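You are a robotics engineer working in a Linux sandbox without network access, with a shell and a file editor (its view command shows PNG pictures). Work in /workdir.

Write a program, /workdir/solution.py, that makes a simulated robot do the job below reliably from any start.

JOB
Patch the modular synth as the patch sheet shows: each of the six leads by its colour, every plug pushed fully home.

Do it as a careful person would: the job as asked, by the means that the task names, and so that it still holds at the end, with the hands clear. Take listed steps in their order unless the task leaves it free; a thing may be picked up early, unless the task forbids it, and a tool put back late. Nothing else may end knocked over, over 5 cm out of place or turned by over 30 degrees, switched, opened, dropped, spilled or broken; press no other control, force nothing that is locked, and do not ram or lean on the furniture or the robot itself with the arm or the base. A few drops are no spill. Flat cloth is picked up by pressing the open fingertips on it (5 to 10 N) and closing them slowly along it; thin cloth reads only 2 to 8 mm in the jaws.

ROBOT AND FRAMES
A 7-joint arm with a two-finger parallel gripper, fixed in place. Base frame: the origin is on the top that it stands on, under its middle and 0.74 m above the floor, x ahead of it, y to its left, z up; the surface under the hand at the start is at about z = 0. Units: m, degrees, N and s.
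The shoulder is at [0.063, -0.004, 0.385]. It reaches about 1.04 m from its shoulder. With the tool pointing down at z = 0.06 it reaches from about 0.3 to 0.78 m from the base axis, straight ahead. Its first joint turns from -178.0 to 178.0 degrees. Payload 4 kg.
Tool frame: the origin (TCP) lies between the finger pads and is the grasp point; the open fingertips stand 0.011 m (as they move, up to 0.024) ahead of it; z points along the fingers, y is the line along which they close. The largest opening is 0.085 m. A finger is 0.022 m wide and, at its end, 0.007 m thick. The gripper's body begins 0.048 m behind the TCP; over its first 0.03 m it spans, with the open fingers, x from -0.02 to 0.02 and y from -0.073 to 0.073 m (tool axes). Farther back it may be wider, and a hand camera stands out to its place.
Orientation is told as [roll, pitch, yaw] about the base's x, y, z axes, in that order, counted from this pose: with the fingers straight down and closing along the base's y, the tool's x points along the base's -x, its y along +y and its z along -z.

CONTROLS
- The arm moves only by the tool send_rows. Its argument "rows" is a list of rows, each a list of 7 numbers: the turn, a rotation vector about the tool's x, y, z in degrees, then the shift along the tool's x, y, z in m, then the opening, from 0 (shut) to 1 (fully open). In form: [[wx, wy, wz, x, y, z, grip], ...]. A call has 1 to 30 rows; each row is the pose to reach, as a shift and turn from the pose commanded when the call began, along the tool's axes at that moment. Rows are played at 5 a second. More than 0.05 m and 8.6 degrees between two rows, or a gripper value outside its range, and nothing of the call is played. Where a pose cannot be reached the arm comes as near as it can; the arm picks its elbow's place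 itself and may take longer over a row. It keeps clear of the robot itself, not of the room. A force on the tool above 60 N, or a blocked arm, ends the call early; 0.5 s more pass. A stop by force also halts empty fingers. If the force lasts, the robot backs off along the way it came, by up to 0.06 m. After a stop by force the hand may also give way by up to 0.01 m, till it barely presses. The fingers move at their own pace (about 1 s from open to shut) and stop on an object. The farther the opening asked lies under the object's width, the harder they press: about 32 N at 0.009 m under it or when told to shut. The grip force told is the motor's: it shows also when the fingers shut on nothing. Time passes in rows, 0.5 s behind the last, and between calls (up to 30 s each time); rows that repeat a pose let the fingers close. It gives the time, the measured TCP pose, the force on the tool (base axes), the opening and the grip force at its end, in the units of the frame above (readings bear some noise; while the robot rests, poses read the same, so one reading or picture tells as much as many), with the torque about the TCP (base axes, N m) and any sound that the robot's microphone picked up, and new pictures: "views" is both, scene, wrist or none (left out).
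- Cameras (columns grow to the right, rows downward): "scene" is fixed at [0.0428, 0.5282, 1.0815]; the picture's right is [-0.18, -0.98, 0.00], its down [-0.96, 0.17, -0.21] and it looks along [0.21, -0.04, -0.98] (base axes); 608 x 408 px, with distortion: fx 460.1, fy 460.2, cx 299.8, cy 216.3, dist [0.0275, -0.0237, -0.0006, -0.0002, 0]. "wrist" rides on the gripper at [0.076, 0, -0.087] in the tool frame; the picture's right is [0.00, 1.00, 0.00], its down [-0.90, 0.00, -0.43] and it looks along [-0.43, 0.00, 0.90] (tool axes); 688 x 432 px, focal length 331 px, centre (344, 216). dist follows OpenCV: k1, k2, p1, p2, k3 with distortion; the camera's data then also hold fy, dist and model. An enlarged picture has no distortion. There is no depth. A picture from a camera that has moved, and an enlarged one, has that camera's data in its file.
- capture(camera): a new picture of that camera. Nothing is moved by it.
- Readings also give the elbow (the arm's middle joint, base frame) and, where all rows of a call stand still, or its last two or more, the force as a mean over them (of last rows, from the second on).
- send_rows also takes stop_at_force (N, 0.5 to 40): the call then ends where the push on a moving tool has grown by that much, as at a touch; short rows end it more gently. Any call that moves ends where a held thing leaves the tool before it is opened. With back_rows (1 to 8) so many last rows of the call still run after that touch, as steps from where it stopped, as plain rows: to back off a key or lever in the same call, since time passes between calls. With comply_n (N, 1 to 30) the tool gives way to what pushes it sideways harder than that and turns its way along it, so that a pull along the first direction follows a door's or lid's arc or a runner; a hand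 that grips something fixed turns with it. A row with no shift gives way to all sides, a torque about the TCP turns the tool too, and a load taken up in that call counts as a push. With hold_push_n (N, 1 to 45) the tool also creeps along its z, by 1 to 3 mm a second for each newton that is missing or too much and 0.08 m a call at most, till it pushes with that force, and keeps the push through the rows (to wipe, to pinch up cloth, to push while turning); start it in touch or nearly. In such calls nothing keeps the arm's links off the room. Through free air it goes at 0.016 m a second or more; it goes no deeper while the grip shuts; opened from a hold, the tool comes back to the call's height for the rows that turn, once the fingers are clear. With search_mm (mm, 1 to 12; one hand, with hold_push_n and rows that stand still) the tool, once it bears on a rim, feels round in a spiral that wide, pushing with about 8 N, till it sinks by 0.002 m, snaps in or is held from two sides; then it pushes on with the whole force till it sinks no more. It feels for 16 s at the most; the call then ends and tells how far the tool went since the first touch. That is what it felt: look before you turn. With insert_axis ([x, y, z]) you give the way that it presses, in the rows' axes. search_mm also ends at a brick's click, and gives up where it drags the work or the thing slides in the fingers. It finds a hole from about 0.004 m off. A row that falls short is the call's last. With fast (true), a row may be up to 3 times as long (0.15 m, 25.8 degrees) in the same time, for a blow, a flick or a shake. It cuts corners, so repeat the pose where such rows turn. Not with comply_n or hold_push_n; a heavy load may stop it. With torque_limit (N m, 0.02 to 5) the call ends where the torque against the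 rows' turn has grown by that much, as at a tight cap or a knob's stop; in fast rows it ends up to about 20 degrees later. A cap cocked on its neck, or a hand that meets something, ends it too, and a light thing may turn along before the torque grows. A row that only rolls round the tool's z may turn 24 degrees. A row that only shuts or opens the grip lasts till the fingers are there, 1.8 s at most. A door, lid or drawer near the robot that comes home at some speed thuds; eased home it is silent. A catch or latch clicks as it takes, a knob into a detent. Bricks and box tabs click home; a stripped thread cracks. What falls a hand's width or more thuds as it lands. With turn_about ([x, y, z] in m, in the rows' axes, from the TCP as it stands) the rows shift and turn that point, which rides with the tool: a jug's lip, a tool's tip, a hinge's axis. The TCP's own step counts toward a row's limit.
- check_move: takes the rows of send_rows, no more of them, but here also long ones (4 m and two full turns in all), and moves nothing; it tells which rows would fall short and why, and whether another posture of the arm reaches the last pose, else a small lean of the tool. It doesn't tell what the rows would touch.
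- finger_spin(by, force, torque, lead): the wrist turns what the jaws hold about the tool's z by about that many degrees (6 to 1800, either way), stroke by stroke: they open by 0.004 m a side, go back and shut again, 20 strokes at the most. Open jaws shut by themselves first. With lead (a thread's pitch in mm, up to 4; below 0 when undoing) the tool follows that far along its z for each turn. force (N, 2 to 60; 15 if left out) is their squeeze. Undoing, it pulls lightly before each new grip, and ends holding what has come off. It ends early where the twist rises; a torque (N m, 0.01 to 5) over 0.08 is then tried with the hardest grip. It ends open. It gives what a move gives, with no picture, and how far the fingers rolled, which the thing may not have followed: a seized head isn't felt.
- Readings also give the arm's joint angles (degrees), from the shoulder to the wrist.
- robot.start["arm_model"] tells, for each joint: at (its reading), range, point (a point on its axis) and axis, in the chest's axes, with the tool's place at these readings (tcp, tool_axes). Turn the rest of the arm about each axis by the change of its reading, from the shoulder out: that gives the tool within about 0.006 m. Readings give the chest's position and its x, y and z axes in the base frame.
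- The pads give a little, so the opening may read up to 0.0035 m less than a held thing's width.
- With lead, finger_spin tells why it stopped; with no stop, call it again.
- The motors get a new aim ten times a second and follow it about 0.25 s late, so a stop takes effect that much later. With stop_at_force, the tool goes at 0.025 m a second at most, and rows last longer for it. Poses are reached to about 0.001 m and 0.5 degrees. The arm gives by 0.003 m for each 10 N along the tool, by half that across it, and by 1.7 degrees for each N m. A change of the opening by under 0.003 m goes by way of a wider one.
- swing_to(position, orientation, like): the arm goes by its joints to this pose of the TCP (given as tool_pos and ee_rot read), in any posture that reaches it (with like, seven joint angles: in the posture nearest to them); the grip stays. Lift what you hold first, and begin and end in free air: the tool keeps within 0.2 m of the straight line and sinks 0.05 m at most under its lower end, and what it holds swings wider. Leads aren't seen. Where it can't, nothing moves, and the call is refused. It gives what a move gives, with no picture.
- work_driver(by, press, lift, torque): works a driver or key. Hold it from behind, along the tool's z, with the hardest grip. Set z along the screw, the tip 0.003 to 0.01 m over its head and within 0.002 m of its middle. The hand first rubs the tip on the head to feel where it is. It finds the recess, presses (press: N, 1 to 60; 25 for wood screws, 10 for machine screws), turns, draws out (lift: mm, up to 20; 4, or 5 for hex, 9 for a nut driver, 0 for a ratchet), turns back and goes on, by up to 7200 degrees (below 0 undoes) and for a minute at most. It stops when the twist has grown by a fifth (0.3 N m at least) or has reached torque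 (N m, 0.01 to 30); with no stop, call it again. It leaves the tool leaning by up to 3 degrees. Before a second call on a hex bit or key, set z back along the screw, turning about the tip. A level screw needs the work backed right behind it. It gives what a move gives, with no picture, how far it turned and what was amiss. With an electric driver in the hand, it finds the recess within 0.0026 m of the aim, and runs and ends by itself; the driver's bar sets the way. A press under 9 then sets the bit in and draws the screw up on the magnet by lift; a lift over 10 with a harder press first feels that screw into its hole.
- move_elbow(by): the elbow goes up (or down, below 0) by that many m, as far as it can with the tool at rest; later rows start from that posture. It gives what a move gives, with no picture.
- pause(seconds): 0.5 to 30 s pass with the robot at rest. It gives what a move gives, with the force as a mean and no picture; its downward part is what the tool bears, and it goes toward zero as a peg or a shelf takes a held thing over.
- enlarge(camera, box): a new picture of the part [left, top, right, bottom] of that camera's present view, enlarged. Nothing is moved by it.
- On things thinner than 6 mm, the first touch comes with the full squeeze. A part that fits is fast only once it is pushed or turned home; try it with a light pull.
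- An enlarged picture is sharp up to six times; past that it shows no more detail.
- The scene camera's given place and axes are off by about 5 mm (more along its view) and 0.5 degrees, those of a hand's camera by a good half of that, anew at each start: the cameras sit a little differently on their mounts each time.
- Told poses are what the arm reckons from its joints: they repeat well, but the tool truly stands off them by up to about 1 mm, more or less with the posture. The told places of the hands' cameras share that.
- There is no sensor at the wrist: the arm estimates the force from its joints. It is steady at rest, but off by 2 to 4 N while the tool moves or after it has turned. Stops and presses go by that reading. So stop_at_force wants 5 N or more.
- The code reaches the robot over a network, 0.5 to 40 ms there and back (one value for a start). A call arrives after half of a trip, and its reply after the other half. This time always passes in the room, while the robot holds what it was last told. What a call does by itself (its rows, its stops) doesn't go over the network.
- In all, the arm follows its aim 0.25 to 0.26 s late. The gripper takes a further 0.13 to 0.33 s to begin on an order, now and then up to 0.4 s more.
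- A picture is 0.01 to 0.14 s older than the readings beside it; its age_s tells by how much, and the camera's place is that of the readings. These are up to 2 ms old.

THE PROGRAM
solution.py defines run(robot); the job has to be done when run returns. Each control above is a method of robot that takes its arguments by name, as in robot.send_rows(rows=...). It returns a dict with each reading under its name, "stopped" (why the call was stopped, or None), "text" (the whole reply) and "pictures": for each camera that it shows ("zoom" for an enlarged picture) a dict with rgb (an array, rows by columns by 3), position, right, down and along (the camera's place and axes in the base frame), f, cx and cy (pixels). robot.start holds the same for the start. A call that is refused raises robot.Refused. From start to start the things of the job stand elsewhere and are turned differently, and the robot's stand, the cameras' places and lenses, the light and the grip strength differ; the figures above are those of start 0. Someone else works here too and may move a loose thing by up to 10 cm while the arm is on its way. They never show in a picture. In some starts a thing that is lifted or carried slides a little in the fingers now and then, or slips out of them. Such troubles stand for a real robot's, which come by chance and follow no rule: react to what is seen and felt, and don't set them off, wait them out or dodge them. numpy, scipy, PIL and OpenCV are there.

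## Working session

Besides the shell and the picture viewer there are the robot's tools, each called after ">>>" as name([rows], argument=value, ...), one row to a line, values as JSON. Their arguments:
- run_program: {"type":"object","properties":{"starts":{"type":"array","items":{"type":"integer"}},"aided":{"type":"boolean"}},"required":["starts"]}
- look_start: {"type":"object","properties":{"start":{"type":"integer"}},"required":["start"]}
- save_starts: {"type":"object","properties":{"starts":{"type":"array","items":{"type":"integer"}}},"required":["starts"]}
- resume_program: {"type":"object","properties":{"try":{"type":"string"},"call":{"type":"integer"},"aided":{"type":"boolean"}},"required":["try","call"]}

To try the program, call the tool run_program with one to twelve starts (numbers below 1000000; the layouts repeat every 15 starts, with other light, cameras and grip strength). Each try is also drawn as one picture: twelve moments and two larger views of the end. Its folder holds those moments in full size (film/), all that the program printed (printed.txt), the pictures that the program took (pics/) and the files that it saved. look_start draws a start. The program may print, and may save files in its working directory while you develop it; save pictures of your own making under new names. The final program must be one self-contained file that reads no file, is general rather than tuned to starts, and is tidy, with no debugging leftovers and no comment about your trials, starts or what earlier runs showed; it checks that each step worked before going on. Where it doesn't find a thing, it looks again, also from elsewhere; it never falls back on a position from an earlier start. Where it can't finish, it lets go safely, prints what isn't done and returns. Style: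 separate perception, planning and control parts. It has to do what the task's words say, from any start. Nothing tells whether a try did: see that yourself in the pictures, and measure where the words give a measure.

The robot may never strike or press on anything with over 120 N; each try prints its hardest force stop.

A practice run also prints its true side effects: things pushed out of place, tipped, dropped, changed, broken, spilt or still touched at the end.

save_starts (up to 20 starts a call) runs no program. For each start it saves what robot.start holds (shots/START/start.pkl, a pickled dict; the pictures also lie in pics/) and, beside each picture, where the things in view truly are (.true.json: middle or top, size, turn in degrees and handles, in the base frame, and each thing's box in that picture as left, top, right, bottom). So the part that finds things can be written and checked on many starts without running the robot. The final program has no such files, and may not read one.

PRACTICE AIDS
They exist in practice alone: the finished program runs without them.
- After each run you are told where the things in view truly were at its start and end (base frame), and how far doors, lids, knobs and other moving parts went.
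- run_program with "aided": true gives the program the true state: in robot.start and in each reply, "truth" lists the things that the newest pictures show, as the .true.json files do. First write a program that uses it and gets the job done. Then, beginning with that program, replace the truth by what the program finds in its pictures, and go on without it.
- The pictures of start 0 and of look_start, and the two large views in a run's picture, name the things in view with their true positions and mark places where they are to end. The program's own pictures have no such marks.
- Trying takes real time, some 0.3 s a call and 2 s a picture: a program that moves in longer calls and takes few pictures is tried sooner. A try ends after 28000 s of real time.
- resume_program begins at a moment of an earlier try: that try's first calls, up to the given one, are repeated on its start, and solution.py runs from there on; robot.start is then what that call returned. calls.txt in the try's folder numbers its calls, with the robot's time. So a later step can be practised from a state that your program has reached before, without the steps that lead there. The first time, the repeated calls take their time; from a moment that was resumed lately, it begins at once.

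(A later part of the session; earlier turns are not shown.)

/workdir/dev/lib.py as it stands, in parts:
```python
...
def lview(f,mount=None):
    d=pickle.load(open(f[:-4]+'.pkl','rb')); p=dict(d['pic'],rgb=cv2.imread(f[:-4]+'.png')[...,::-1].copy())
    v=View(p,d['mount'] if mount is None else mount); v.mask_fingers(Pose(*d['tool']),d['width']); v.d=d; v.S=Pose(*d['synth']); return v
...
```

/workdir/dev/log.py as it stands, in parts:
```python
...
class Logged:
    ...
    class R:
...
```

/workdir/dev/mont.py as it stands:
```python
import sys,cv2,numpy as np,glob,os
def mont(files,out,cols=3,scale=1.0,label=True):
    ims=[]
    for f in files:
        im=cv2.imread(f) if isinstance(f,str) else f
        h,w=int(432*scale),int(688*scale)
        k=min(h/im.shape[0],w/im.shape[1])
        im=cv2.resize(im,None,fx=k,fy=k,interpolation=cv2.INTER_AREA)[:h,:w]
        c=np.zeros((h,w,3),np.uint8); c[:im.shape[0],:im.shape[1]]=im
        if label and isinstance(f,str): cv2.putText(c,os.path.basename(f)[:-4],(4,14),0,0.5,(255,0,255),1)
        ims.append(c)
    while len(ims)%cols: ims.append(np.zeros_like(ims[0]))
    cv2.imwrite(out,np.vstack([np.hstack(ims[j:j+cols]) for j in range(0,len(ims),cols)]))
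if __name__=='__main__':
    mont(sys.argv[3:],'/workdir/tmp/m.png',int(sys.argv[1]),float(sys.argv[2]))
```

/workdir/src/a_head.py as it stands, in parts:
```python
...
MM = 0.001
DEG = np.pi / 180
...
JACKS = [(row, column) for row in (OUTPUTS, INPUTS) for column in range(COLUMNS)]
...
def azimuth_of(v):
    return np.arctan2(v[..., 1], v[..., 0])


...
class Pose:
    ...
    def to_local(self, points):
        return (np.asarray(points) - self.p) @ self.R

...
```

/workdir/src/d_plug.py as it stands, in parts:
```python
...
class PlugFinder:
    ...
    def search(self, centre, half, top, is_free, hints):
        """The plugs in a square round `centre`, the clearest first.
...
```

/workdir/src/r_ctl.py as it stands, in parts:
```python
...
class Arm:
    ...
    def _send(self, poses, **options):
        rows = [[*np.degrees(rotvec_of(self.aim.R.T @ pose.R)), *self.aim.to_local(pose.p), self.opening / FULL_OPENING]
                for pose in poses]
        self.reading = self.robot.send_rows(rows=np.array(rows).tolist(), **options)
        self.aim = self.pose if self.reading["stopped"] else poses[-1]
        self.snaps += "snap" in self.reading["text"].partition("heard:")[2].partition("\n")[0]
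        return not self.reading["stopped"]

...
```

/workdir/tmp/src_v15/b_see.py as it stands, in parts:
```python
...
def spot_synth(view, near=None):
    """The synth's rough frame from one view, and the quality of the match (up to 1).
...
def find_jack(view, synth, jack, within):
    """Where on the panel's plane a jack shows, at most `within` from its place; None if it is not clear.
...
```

```bash
cd /workdir && awk '/SAVED 229/,/SAVED 549/' runs/024_start305/log.txt | grep -vE 'pause|swing|enlarge|move_plug|advance|let_go|carry|pick ' | sed -E 's/ q=\[[^]]*\]//; s/^ +//; s/stopped in row.*asked.*/stopF/; s/ t=[0-9.]+//; s/send_rows/r/' | uniq | cut -c1-130 | awk '!/^true/ || !seen[$0]++' | head -150
```

```text
SAVED 229 call 229
plan_transfer -> Transfer[c1.7 slant30 skew0 lean105 [  55   48  -27   90 -112  -60   60]] 0.3s
#234 r5 p=(-185.1 210.9 51.5) F=[-0.7, -0.1, -1.9] w=0.022
true red c(-210.2 -4.2 -42.6) az74|254 dip0 
true red c(-136.1 251.5 -42.6) az73|253 dip0 
#237 r4 p=(-117.3 191.7 52.2) F=[-0.7, -1.7, -3.5] w=0.022
plugs_in red -> [Plug[c(-136.0 251.4 -40.3) az74 dip-1 s0.57]] 0.6s
look_at_plug red -> Plug[c(-136.0 251.4 -40.3) az74 dip-1 s0.57] 0.7s
plan_transfer -> Transfer[c1.5 slant30 skew0 lean105 [ 55  53 -20 106 -96 -48  37]] 0.1s
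#240 r6 p=(-142.8 229.6 -4.4) F=[0.3, -1.1, -4.1] w=0.022
#241 r10 p=(-142.7 229.7 -26.0) F=[-0.3, -2.0, 3.7] w=0.0216
depth (-0.1 0.5 -1.4)
#242 r1 p=(-141.8 229.5 -26.1) F=[-1.1, -2.8, 5.2] w=0.0108
#243 r4 p=(-142.3 229.8 -5.0) F=[0.7, 0.6, -2.3] w=0.0108
true red c(-209.9 -3.3 -42.6) az74|254 dip0 
true red c(-136.1 251.5 -21.6) az73|253 dip0 tool c(-3.5 0.1 28.0) pitch29.1 yaw0.6
look_at_grip red -> [Held[c(-2.3 0.3 28.1) pitch30.1 yaw0.5 s0.37], View] 1.4s
plan_lean -> 105.0000 0.1s
#246 r23 p=(-54.2 88.0 316.1) F=[-0.5, -0.7, 2.9] w=0.0108
#248 r9 p=(-39.3 87.7 228.3) F=[0.4, -0.1, 3.9] w=0.0108
INJECT drop at 9 of 31
#249 r1 p=(-39.4 87.7 228.2) F=[0.1, -0.5, 4.3] w=0.03 heard: thud
#251 r1 p=(-39.4 87.7 228.2) F=[0.2, -0.7, 4.3] w=0.0
#253 r1 p=(-39.4 87.7 228.2) F=[0.2, -1.0, 4.1] w=0.03
#254 r4 p=(-39.5 88.9 258.3) F=[-1.5, -1.8, 2.8] w=0.03
SAVED 254 call 254
true red c(-88.0 -18.3 -48.6) az69|249 dip17 
true red c(47.6 159.8 -36.6) az42|222 dip59 
plugs_in red -> [Plug[c(-86.9 -16.3 -46.3) az242 dip17 s0.36]] 0.8s
plan_transfer -> Transfer[c3.0 slant38 skew-10 lean105 [ 18  36 -17 113 -24  54 140]] 0.9s
#264 r5 p=(-24.6 9.0 48.4) F=[-0.6, -0.1, 0.2] w=0.024
#267 r4 p=(-79.3 51.6 48.2) F=[-2.1, -0.9, -1.2] w=0.024
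plugs_in red -> [Plug[c(-88.7 -17.7 -47.8) az243 dip17 s0.52]] 0.6s
look_at_plug red -> Plug[c(-88.7 -17.7 -47.8) az243 dip17 s0.52] 0.7s
plan_transfer -> Transfer[c2.6 slant38 skew-10 lean105 [ 25  54 -15 103 -25  46 140]] 0.4s
#270 r6 p=(-84.1 -10.1 -5.3) F=[-0.7, 0.3, 0.6] w=0.024
#271 r10 p=(-81.9 -5.2 -22.6) F=[-0.7, 0.7, -0.4] w=0.024 stopF
depth (-0.3 1.2 1.7)
#272 r1 p=(-81.4 -5.2 -22.4) F=[-1.1, -0.2, -1.5] w=0.0112
#273 r4 p=(-79.6 -5.7 -3.6) F=[-0.9, -0.8, -2.0] w=0.0112
true red c(-88.0 -18.3 -29.6) az65|245 dip17 tool c(-2.6 -0.8 29.8) pitch37.4 yaw-12.0
true red c(51.9 160.9 -36.6) az38|218 dip57 
look_at_grip red -> [Held[c(-1.6 0.2 28.4) pitch38.4 yaw-5.3 s0.41], View] 1.5s
plan_lean -> 105.0000 0.1s
#276 r20 p=(-34.2 79.9 313.6) F=[-0.5, -0.6, -0.9] w=0.0112
#277 r20 p=(-54.8 89.5 315.0) F=[1.4, -1.9, 2.2] w=0.0112
#279 r16 p=(31.4 83.8 146.3) F=[0.1, -1.3, 4.3] w=0.0112
#280 r15 p=(162.4 57.7 48.9) F=[-0.9, 0.0, 3.2] w=0.0112
true red c(168.4 38.1 27.4) az131|311 dip89 tool c(-2.9 -1.0 29.5) pitch37.5 yaw-4.6 | pitch39.3 yaw-5.5
true red c(-39.6 20.4 -26.6) az14|194 dip53 
look_at_grip red -> [Held[c(-2.8 -0.4 28.9) pitch38.5 yaw-3.9 s0.37], View] 1.4s
#284 r3 p=(162.1 60.2 48.4) F=[-1.6, -0.5, 3.8] w=0.0112
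#285 r9 p=(161.9 60.3 38.6) F=[-0.4, 0.4, 2.8] w=0.0108
probe target (0.6 1.2 0.0) tip (0.0 0.6 -5.0) True
#286 r10 p=(161.8 60.1 28.0) F=[-0.2, -0.1, 0.5] w=0.0108 the tool went since the first touch: [-0.0002, 0.0002, -0.0068] heard: s
enter red -> True 1.4s
#287 r1 p=(161.9 60.2 27.8) F=[0.3, 0.9, 0.0] w=0.0168
push_home red -> None 0.0s
#288 r8 p=(150.2 94.7 154.3) F=[1.4, 0.9, -0.3] w=0.0168
SAVED 288 call 288
true red c(-36.7 19.7 -28.6) az13|193 dip61 
plugs_in red -> [] 0.7s
plugs_in red -> [Plug[c(140.7 32.0 45.7) az194 dip-0 s0.23]] 0.6s
plan_transfer -> Transfer[c0.7 slant30 skew0 lean135 [-55  44 -55 124   7  47 115]] 0.3s
#304 r3 p=(200.2 10.6 139.2) F=[1.6, 0.0, -4.0] w=0.0216
#307 r4 p=(183.2 78.8 139.4) F=[0.8, -0.9, -5.8] w=0.022
plugs_in red -> [] 0.2s
look_at_plug SETBACK the red plug is not where it was
#310 r4 p=(200.4 82.9 163.9) F=[0.0, -0.1, -5.5] w=0.022
SAVED 310 call 310
plugs_in red -> [] 0.8s
plugs_in red -> [] 0.8s
true red c(167.9 40.3 7.4) az132|312 dip88 
inspect red (1, 6) (0.2 0.7 -1.0) 0.35
inspect -> None 0.3s
plan_transfer -> Transfer[c2.3 slant30 skew110 lean105 [  0  31  19 119 -39  59 -23]] 0.4s
#334 r4 p=(217.3 80.2 106.0) F=[1.7, -0.5, -1.6] w=0.022
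#337 r4 p=(224.8 10.8 106.1) F=[3.1, -0.9, -2.7] w=0.022
plugs_in red -> [Plug[c(168.8 39.8 9.1) az8 dip87 s0.26]] 0.6s
look_at_plug red -> Plug[c(168.8 39.8 9.1) az8 dip87 s0.26] 0.7s
plan_transfer -> Transfer[c1.9 slant30 skew0 lean105 [ -8  34  17 131 -43  48  -8]] 0.1s
#340 r6 p=(201.7 46.0 37.4) F=[1.5, 1.1, 12.0] w=0.0284
#341 r10 p=(199.3 46.0 35.9) F=[1.5, 0.3, 6.8] w=0.0292 stopF
depth (7.7 -14.4 3.7)
#342 r1 p=(199.5 45.9 35.8) F=[2.2, 0.2, 9.9] w=0.0292
#343 r4 p=(186.6 40.3 48.5) F=[0.8, -5.1, -1.3] w=0.0024
look_at_grip SETBACK the jaws do not hold the red plug well
#344 r4 p=(187.1 40.7 48.1) F=[0.4, -5.1, 2.2] w=0.0024 stopF
#345 r1 p=(187.9 40.5 48.0) F=[-0.6, -0.3, -0.3] w=0.0304
#346 r7 p=(197.6 42.1 153.3) F=[-0.2, -1.2, -1.7] w=0.0304
SAVED 346 call 346
true red c(-35.7 19.5 -30.6) az13|193 dip64 
plugs_in red -> [] 0.8s
plugs_in red -> [] 0.6s
true red c(167.9 40.3 7.4) az129|309 dip88 
inspect red (1, 6) (0.0 0.0 -1.0) 0.35
inspect -> None 0.3s
plan_transfer -> Transfer[c2.2 slant30 skew110 lean105 [  0  31  19 119 -39  59 -23]] 0.5s
#369 r4 p=(216.9 80.4 105.7) F=[-0.5, 0.3, 0.5] w=0.0224
#372 r4 p=(224.9 11.1 105.9) F=[1.2, 0.3, -1.1] w=0.0224
plugs_in red -> [Plug[c(167.5 39.0 8.7) az217 dip87 s0.27]] 0.7s
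look_at_plug red -> Plug[c(167.5 39.0 8.7) az217 dip87 s0.27] 0.8s
plan_transfer -> Transfer[c2.0 slant30 skew150 lean105 [ -8  35  16 130 -43  48  -8]] 0.1s
#375 r6 p=(204.1 43.3 29.0) F=[-3.2, -1.3, 3.4] w=0.0232
#376 r10 p=(180.3 40.9 30.2) F=[0.2, -0.7, -2.0] w=0.0224
depth (-1.4 3.9 0.1)
#377 r1 p=(180.3 41.0 30.2) F=[0.7, -0.3, -2.0] w=0.0108
#378 r4 p=(184.2 41.6 49.9) F=[0.0, 0.4, -4.7] w=0.0108 heard: pop
true red c(172.0 40.3 27.4) az128|308 dip89 tool c(1.9 -0.5 25.4) pitch33.4 yaw0.6 | pitch32.4 yaw-1.1
true red c(-42.0 18.9 -21.6) az8|188 dip42 
look_at_grip red -> [Held[c(0.9 0.2 24.8) pitch32.0 yaw-1.8 s0.17], View] 1.4s
plan_lean -> 105.0000 0.1s
#381 r25 p=(-57.3 85.6 312.2) F=[1.2, -0.5, -3.0] w=0.0108 heard: pop, pop
#383 r23 p=(109.9 74.6 70.3) F=[0.6, 0.2, -0.6] w=0.0108
INJECT drop at 23 of 31
#384 r1 p=(109.7 74.6 70.6) F=[0.4, 0.4, -0.3] w=0.03
#386 r1 p=(109.7 74.6 70.6) F=[0.3, 0.3, -0.4] w=0.0
#388 r1 p=(109.7 74.7 70.5) F=[0.8, 0.2, -0.6] w=0.03
#389 r6 p=(104.9 89.5 153.5) F=[-0.3, 1.3, -2.5] w=0.03
SAVED 389 call 389
true red c(99.2 75.4 12.4) az155|335 dip34 
true red c(-35.3 29.7 -31.6) az28|208 dip43 
plugs_in red -> [Plug[c(99.9 75.7 13.5) az157 dip35 s0.49]] 0.8s
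plan_transfer -> Transfer[c3.9 slant38 skew20 lean105 [-40  46 -80 133  51  42  27]] 1.1s
#399 r3 p=(124.0 37.4 123.0) F=[0.6, 0.3, -3.1] w=0.026
#402 r4 p=(128.0 107.0 122.1) F=[0.4, 1.5, -3.9] w=0.026
plugs_in red -> [Plug[c(99.4 76.2 13.0) az157 dip33 s0.52]] 0.7s
look_at_plug red -> Plug[c(99.4 76.2 13.0) az157 dip33 s0.52] 0.8s
plan_transfer -> Transfer[c3.8 slant43 skew10 lean105 [-34  54 -72 123  56  44  30]] 0.3s
#405 r6 p=(94.5 75.7 56.9) F=[0.9, 0.6, -2.6] w=0.024
#406 r10 p=(100.9 75.4 47.1) F=[-0.8, 0.4, 0.5] w=0.024 stopF
depth (0.5 4.7 7.1)
#407 r1 p=(100.9 75.4 47.1) F=[-0.7, 0.5, 0.2] w=0.0
#408 r1 p=(100.9 75.4 47.1) F=[-0.6, 0.1, -0.3] w=0.03
#409 r7 p=(107.7 73.0 153.2) F=[-0.3, 0.9, -1.5] w=0.03
SAVED 409 call 409
true red c(99.2 75.4 11.4) az154|334 dip32 
true red c(-36.3 29.9 -31.6) az30|210 dip42 
plugs_in red -> [Plug[c(99.0 75.5 11.9) az157 dip35 s0.49]] 0.8s
plan_transfer -> None 0.2s
plan_transfer -> None 0.3s
plugs_in red -> [] 0.6s
plugs_in red -> [Plug[c(98.1 76.1 12.2) az156 dip34 s0.52]] 0.7s
plan_transfer -> None 0.1s
plan_transfer -> Transfer[c2.4 slant50 skew-20 lean73 [ 34  17   0 131  -4  28  29]] 0.5s
#431 r3 p=(81.7 46.5 124.3) F=[-0.6, 1.3, -0.6] w=0.026
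#434 r4 p=(130.2 97.0 123.9) F=[-0.4, 1.4, 0.2] w=0.026
plugs_in red -> [Plug[c(99.1 75.8 13.3) az157 dip32 s0.52]] 0.6s
look_at_plug red -> Plug[c(99.1 75.8 13.3) az157 dip32 s0.52] 0.7s
plan_transfer -> Transfer[c1.5 slant60 skew-10 lean73 [ 22  25  -2 127  -4  25  41]] 0.2s
```

View /workdir/runs/024_start305/film.png

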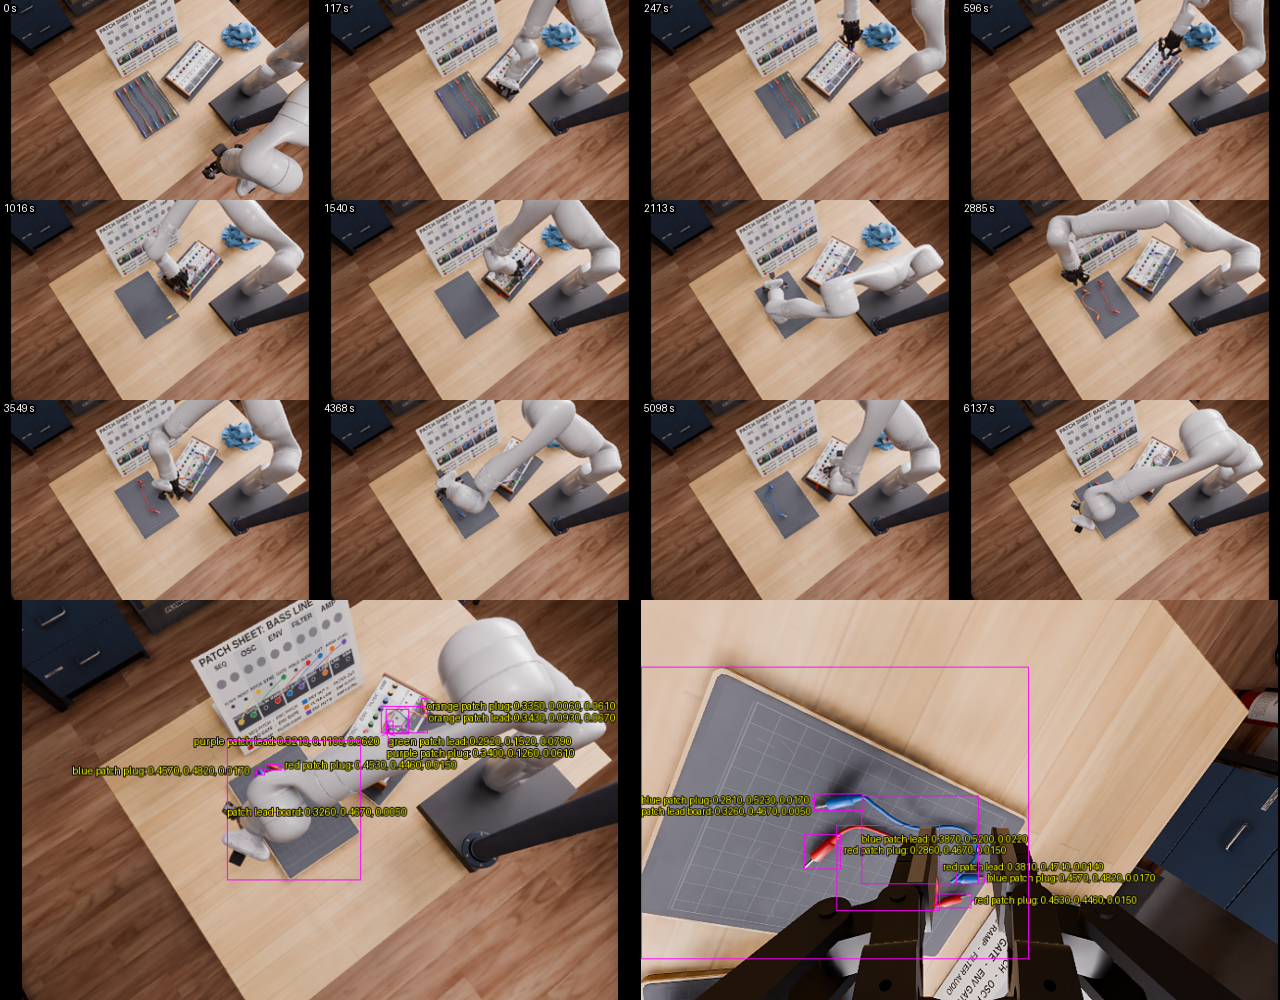

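```bash
cd /workdir && awk '/^ +#[0-9]+/{n=$1} /true .* dip(8[5-9]|90) *$/{print n,$2,$3,$4,$5}' runs/024_start305/log.txt | awk '{k=$2" "int(substr($3,3)/2)" "int($4/2); if(!(k in s)){s[k]=1; print}}' | tr '\n' ';'; echo; python - <<'E'
import re,numpy as np
for l in open('/workdir/runs/024_start305/log.txt'):
    m=re.search(r'F=(\[.*?\])',l)
    if m and (np.linalg.norm(eval(m[1]))>13 or 'pop' in l) and int(re.search(r'#(\d+)',l)[1])<1250: print(re.sub(r' q=\[.*?\]','',l.strip())[:150])
E
python dev/mont.py 4 0.55 $(ls runs/024_start305/v29*.png runs/024_start305/v30[0-3].png runs/024_start305/v3[12]*.png| grep -E 'v[0-9]{3}\.png' | head -7) runs/024_start305/v380.png
```

```text
#326 red c(167.9 40.3 7.4);#757 yellow c(55.8 40.6 7.4);#757 yellow c(-0.2 0.6 8.4);#929 blue c(196.5 39.5 7.4);#981 blue c(195.5 39.8 7.4);#1444 yellow c(72.7 50.9 7.4);#1444 yellow c(23.8 2.0 8.4);
#378 send_rows4 t=646.8 p=(184.2 41.6 49.9) F=[0.0, 0.4, -4.7] w=0.0108 heard: pop
#381 send_rows25 t=654.8 p=(-57.3 85.6 312.2) F=[1.2, -0.5, -3.0] w=0.0108 heard: pop, pop
#943 send_rows6 t=1630.5 p=(232.1 44.6 36.1) F=[4.5, 1.0, 16.6] w=0.028
#947 send_rows3 t=1635.6 p=(222.5 41.6 48.5) F=[-4.7, -4.6, 16.7] w=0.0068
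#998 send_rows4 t=1705.1 p=(213.0 42.5 51.5) F=[0.6, -1.0, -5.4] w=0.0108 heard: pop
#1001 send_rows25 t=1713.1 p=(-28.5 85.6 314.4) F=[0.2, 0.2, -0.5] w=0.0108 heard: pop, pop, pop, pop
```

View /workdir/tmp/m.png

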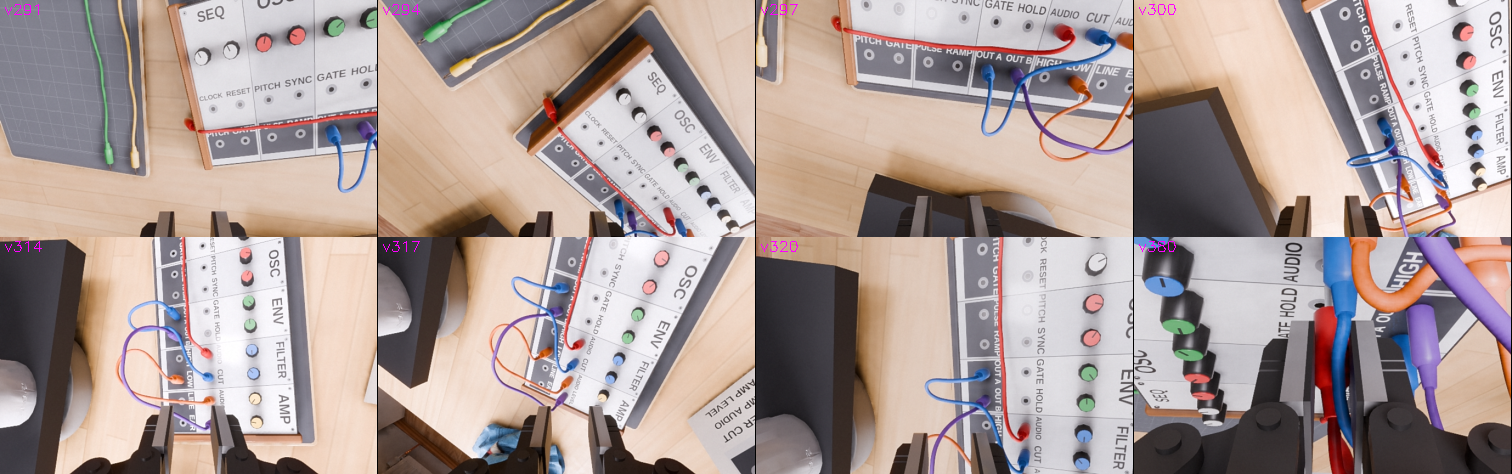

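```bash
cd /workdir && cat src/b_see.py
```

```text
# ----------------------------------------------------------------------------------------------------
# Perception
# ----------------------------------------------------------------------------------------------------

class View:
    """A picture with its camera; `mount` (a turn and a shift) corrects the camera's told place."""

    def __init__(self, picture, mount=np.zeros(6)):
        self.rgb = np.asarray(picture["rgb"], np.float32) / 255
        axes = np.column_stack([picture["right"], picture["down"], picture["along"]])
        self.told = Pose(np.array(picture["position"], float), Rotation.from_matrix(axes).as_matrix())
        self.focal = np.array([picture["f"], picture.get("fy", picture["f"])])
        self.centre = np.array([picture["cx"], picture["cy"]]) - 0.5
        self.radial = np.asarray(picture.get("dist", np.zeros(2)), float)[:2]
        self.visible = np.ones(self.rgb.shape[:2], np.float32)
        self.remount(mount)

    def remount(self, mount):
        self.camera = Pose(self.told.to_base(mount[3:]), self.told.R @ turn(mount[:3]))

    def mask_fingers(self, tool, opening):
        """Marks the part of a wrist picture that the hand hides."""
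        hidden = np.zeros(self.visible.shape, np.uint8)
        inner = opening / 2
        blocks = [((-12 * MM, 12 * MM), (side * inner, side * (inner + 15 * MM)), (-20 * MM, 25 * MM))
                  for side in (-1, 1)]
        blocks.append(((-0.1, 15 * MM), (-0.07, 0.07), (-0.05, -19 * MM)))
        for block in blocks:
            corners = self.project(tool.to_base(list(itertools.product(*block))))
            cv2.fillConvexPoly(hidden, cv2.convexHull(corners.astype(np.int32)), 1)
        self.visible = 1 - cv2.dilate(hidden, np.ones((3, 3))).astype(np.float32)

    def project(self, points):
        local = self.camera.to_local(points)
        flat = local[..., :2] / np.maximum(local[..., 2:], 1e-3)
        if self.radial.any():
            r2 = np.minimum((flat ** 2).sum(-1, keepdims=True), 1.5)
            flat = flat * (1 + self.radial[0] * r2 + self.radial[1] * r2 ** 2)
        return flat * self.focal + self.centre

    def ray(self, pixel):
        flat = (np.asarray(pixel) - self.centre) / self.focal
        return unit(np.concatenate([flat, np.ones_like(flat[..., :1])], -1) @ self.camera.R.T)

    def sight_to_level(self, point, height):
        """Where the line of sight through a point reaches a height."""
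        sight = point - self.camera.p
        return point + sight * (height - point[2]) / sight[2]

    def sample(self, image, points):
        """The values of `image` (as large as this view) at a 2-D array of points in space."""
        pixels = np.clip(self.project(points), -9, 9999).astype(np.float32)
        return cv2.remap(image, pixels, None, cv2.INTER_LINEAR)


def plane_grid(frame, u_range, v_range, step):
    """Points on the xy plane of a frame; rows of the result run along its y."""
    u, v = np.meshgrid(np.arange(u_range[0], u_range[1] + step / 2, step),
                       np.arange(v_range[0], v_range[1] + step / 2, step))
    return frame.to_base(np.stack([u, v, np.zeros_like(u)], -1))


def peak_of(scores):
    """The column and row of an array's maximum, to a fraction of a cell, and the maximum."""
    row, column = np.unravel_index(np.argmax(scores), scores.shape)
    place = np.array([column, row], float)
    for k, line in enumerate((scores[row, max(column - 1, 0):column + 2], scores[max(row - 1, 0):row + 2, column])):
        if len(line) == 3:
            place[k] += 0.5 * (line[2] - line[0]) / max(2 * line[1] - line[0] - line[2], 1e-9)
    return place, scores[row, column]


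def panel_brightness(u, v):
    """Roughly how bright the synth looks from above."""
    on_panel = (u > PANEL_U[0]) & (u < PANEL_U[1]) & (v > PANEL_V[0]) & (v < PANEL_V[1])
    from_column = np.abs((u + JACK_PITCH / 2) % JACK_PITCH - JACK_PITCH / 2)
    from_module = np.abs((u - PANEL_U[0]) % (2 * JACK_PITCH) - JACK_PITCH)
    band = (v > BAND_V[0]) & (v < BAND_V[1]) & (from_module < JACK_PITCH - 1.5 * MM)
    dark = (band & (np.hypot(from_column, v) > NUT_RADIUS)) | (np.hypot(from_column, v - KNOB_V) < KNOB_RADIUS)
    holes = np.hypot(from_column, np.abs(v - ROW_PITCH / 2) - ROW_PITCH / 2) < HOLE_RADIUS + 1 * MM
    return np.where(on_panel & ~dark & ~holes, 1.0, 0.3).astype(np.float32)


def detail_of(image, fine, coarse):
    return cv2.GaussianBlur(image, (0, 0), fine) - cv2.GaussianBlur(image, (0, 0), coarse)


def correlation(image, model, mask):
    """Normalised correlation of a masked model at every place of an image."""
    model = (model - model[mask > 0].mean()) * mask
    total = cv2.filter2D(image, -1, mask)
    spread = cv2.filter2D(image * image, -1, mask) - total ** 2 / mask.sum() + mask.sum() * 0.02 ** 2
    return cv2.filter2D(image, -1, model) / np.sqrt(spread * (model ** 2).sum())


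def spot_synth(view, near=None):
    """The synth's rough frame from one view, and the quality of the match (up to 1).

    It is sought all over the table, or more finely round the frame `near`.
    """
    middle = np.array([np.mean(PANEL_U), np.mean(PANEL_V), 0.0])
    if near is None:
        step, yaws = 2.5 * MM, np.arange(0, 360, 4) * DEG
        points = plane_grid(Pose(PANEL_HEIGHT * UP, np.eye(3)), (-0.2, 0.9), (-0.85, 0.85), step)
    else:
        step, yaws = 1 * MM, azimuth_of(near.R[:, 0]) + np.arange(-4, 4.1, 0.5) * DEG
        points = plane_grid(Pose(near.to_base(middle), np.eye(3)), (-0.21, 0.21), (-0.21, 0.21), step)
    seen = cv2.erode(view.sample(view.visible, points), np.ones((7, 7)))
    top = detail_of(view.sample(view.rgb[..., 2].copy(), points), 1.4, 12 * MM / step)
    top = (top * seen)[::2, ::2]
    patch = plane_grid(Pose(np.zeros(3), np.eye(3)), (-0.18, 0.18), (-0.18, 0.18), step)
    reach = np.array([np.ptp(PANEL_U), np.ptp(PANEL_V)]) / 2 + 3 * MM
    allowed = view.sample(view.visible, points)[::2, ::2]
    if near is not None:
        allowed = distance(points[::2, ::2], near.to_base(middle)) < 0.9 * JACK_PITCH
    best = (None, -1.0)
    for yaw in yaws:
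        axes = turn(yaw * UP)
        local = patch @ axes
        model = panel_brightness(local[..., 0] + middle[0], local[..., 1] + middle[1])
        mask = (np.abs(local[::2, ::2, :2]) < reach).all(-1).astype(np.float32)
        match = correlation(top, detail_of(model, 1.4, 12 * MM / step)[::2, ::2], mask) * allowed
        cell = np.unravel_index(np.argmax(match), match.shape)
        if match[cell] > best[1]:
            best = (Pose(points[::2, ::2][cell] - axes @ middle, axes), float(match[cell]))
    return best


def find_jack(view, synth, jack, within):
    """Where on the panel's plane a jack shows, at most `within` from its place; None if it is not clear.

    Glare can turn a hole bright, so only the roundness of the edges of hole and nut counts.
    """
    step = 0.25 * MM
    half = within + NUT_RADIUS + 1 * MM
    frame = Pose(synth.to_base(jack_place(jack)), synth.R)
    points = plane_grid(frame, (-half, half), (-half, half), step)
    pixel = distance(frame.p, view.camera.p) / view.focal[0]
    grey = cv2.GaussianBlur(view.sample(view.rgb, points).mean(-1), (0, 0), max(1.0, 0.5 * pixel / step))
    slope = np.stack(np.gradient(grey)[::-1], -1) * view.sample(view.visible, points)[..., None]
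    slope /= np.linalg.norm(slope, axis=-1, keepdims=True) + 0.004
    size = int(round((NUT_RADIUS + 1 * MM) / step))
    offset = np.stack(np.meshgrid(*[np.arange(-size, size + 1) * step] * 2), -1)
    roundness = 0
    for radius in (HOLE_RADIUS, NUT_RADIUS):
        ring = np.exp(-0.5 * ((np.linalg.norm(offset, axis=-1) - radius) / (0.3 * MM)) ** 2)
        kernel = unit(offset) * (ring / ring.sum())[..., None]
        roundness += sum(cv2.filter2D(slope[..., k], -1, kernel[..., k]) for k in range(2)) ** 2 / 2
    place, quality = peak_of(np.sqrt(roundness[size:-size, size:-size]))
    shift = (place + size) * step - half
    if quality < 0.45 or np.abs(shift).max() > within - step:
        return None
    return frame.to_base([*shift, 0.0])


def fit_synth(views, rough):
    """Fits the synth's frame and the hand camera's mount to the jacks in several views.

    Returns the frame and the mount; None if too few jacks show or they do not fit.
    """
    sightings = []
    for view in views:
        near, _ = spot_synth(view, rough)
        found = {jack: find_jack(view, near, jack, 7 * MM) for jack in JACKS}
        found = {jack: place for jack, place in found.items() if place is not None}
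        if len(found) >= 8:
            sightings.append((view, np.array([jack_place(j) for j in found]), view.project(list(found.values()))))
    if len(sightings) < 3 or len({u for _, places, _ in sightings for u in places[:, 0]}) < COLUMNS:
        return None

    def frame_of(x):
        return Pose(x[:3], turn(x[3] * UP))

    def misses(x):
        parts = []
        for view, places, pixels in sightings:
            view.remount(x[4:])
            parts.append((view.project(frame_of(x).to_base(places)) - pixels).ravel())
        return np.concatenate(parts + [x[4:7] / (0.4 * DEG), x[7:] / (3 * MM)])

    fit = least_squares(misses, np.r_[rough.p, azimuth_of(rough.R[:, 0]), np.zeros(6)], loss="soft_l1", x_scale=MM)
    return (frame_of(fit.x), fit.x[4:]) if np.median(np.abs(fit.fun)) < 0.5 else None
```

```bash
cd /workdir/dev && cat > t_moved.py <<'E'
from lib import *
r=sys.argv[1]; a,b=int(sys.argv[2]),int(sys.argv[3])
for f in sorted(glob.glob(f'../runs/{r}/v*.pkl'),key=lambda f:int(f.split('/v')[-1][:-4])):
    n=int(f.split('/v')[-1][:-4])
    if not a<=n<=b: continue
    v=lview(f)
    if v.d['stack'][-1] not in ('advance','inspect'): continue
    P,s=spot_synth(v); J=[find_jack(v,v.S,j,4*MM) is not None for j in JACKS]
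    print(n,v.d['stack'][-1],(v.S.to_local(P.p)*1000).round(),round((azimuth_of(P.R[:,0])-azimuth_of(v.S.R[:,0]))/DEG),round(s,2),'jacks',sum(J))
E
python t_moved.py 024_start305 965 1075;  python t_moved.py 024_start305 1436 1460
```

```text
969 advance [ 1.  1. -1.] 0 0.4 jacks 13
972 advance [ 1.  1. -1.] 0 0.46 jacks 14
975 advance [-56.  -0.  -1.] 0 0.4 jacks 12
978 advance [ 1.  1. -1.] 0 0.44 jacks 15
981 inspect [-0. -3. -1.] 0 0.44 jacks 14
984 inspect [ 1.  1. -1.] 0 0.42 jacks 13
987 inspect [ 1.  1. -1.] 0 0.4 jacks 9
1017 advance [19.  3. -1.] 8 0.56 jacks 4
1020 advance [19.  3. -1.] 8 0.43 jacks 1
1048 advance [79. 14. -1.] 8 0.39 jacks 2
1051 advance [19.  3. -1.] 8 0.4 jacks 2
1054 advance [ 241. -210.   -1.] 168 0.27 jacks 4
1057 advance [-87. -13.  -1.] 8 0.42 jacks 4
1060 advance [  80. -168.   -1.] -16 0.35 jacks 0
1065 advance [19.  3. -1.] 8 0.47 jacks 2
1070 advance [-34.  -5.  -1.] 8 0.49 jacks 3
1074 advance [156. 257.  -1.] 188 0.31 jacks 0
1444 inspect [-145.  -19.   -1.] 8 0.29 jacks 1
1447 inspect [ -23. -204.   -1.] 0 0.25 jacks 3
1450 inspect [ 137. -173.   -1.] -20 0.22 jacks 3
1453 inspect [132.  22.  -1.] 8 0.38 jacks 3
1456 inspect [19.  3. -1.] 8 0.3 jacks 2
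1459 inspect [338.  54.  -1.] 188 0.25 jacks 2
```

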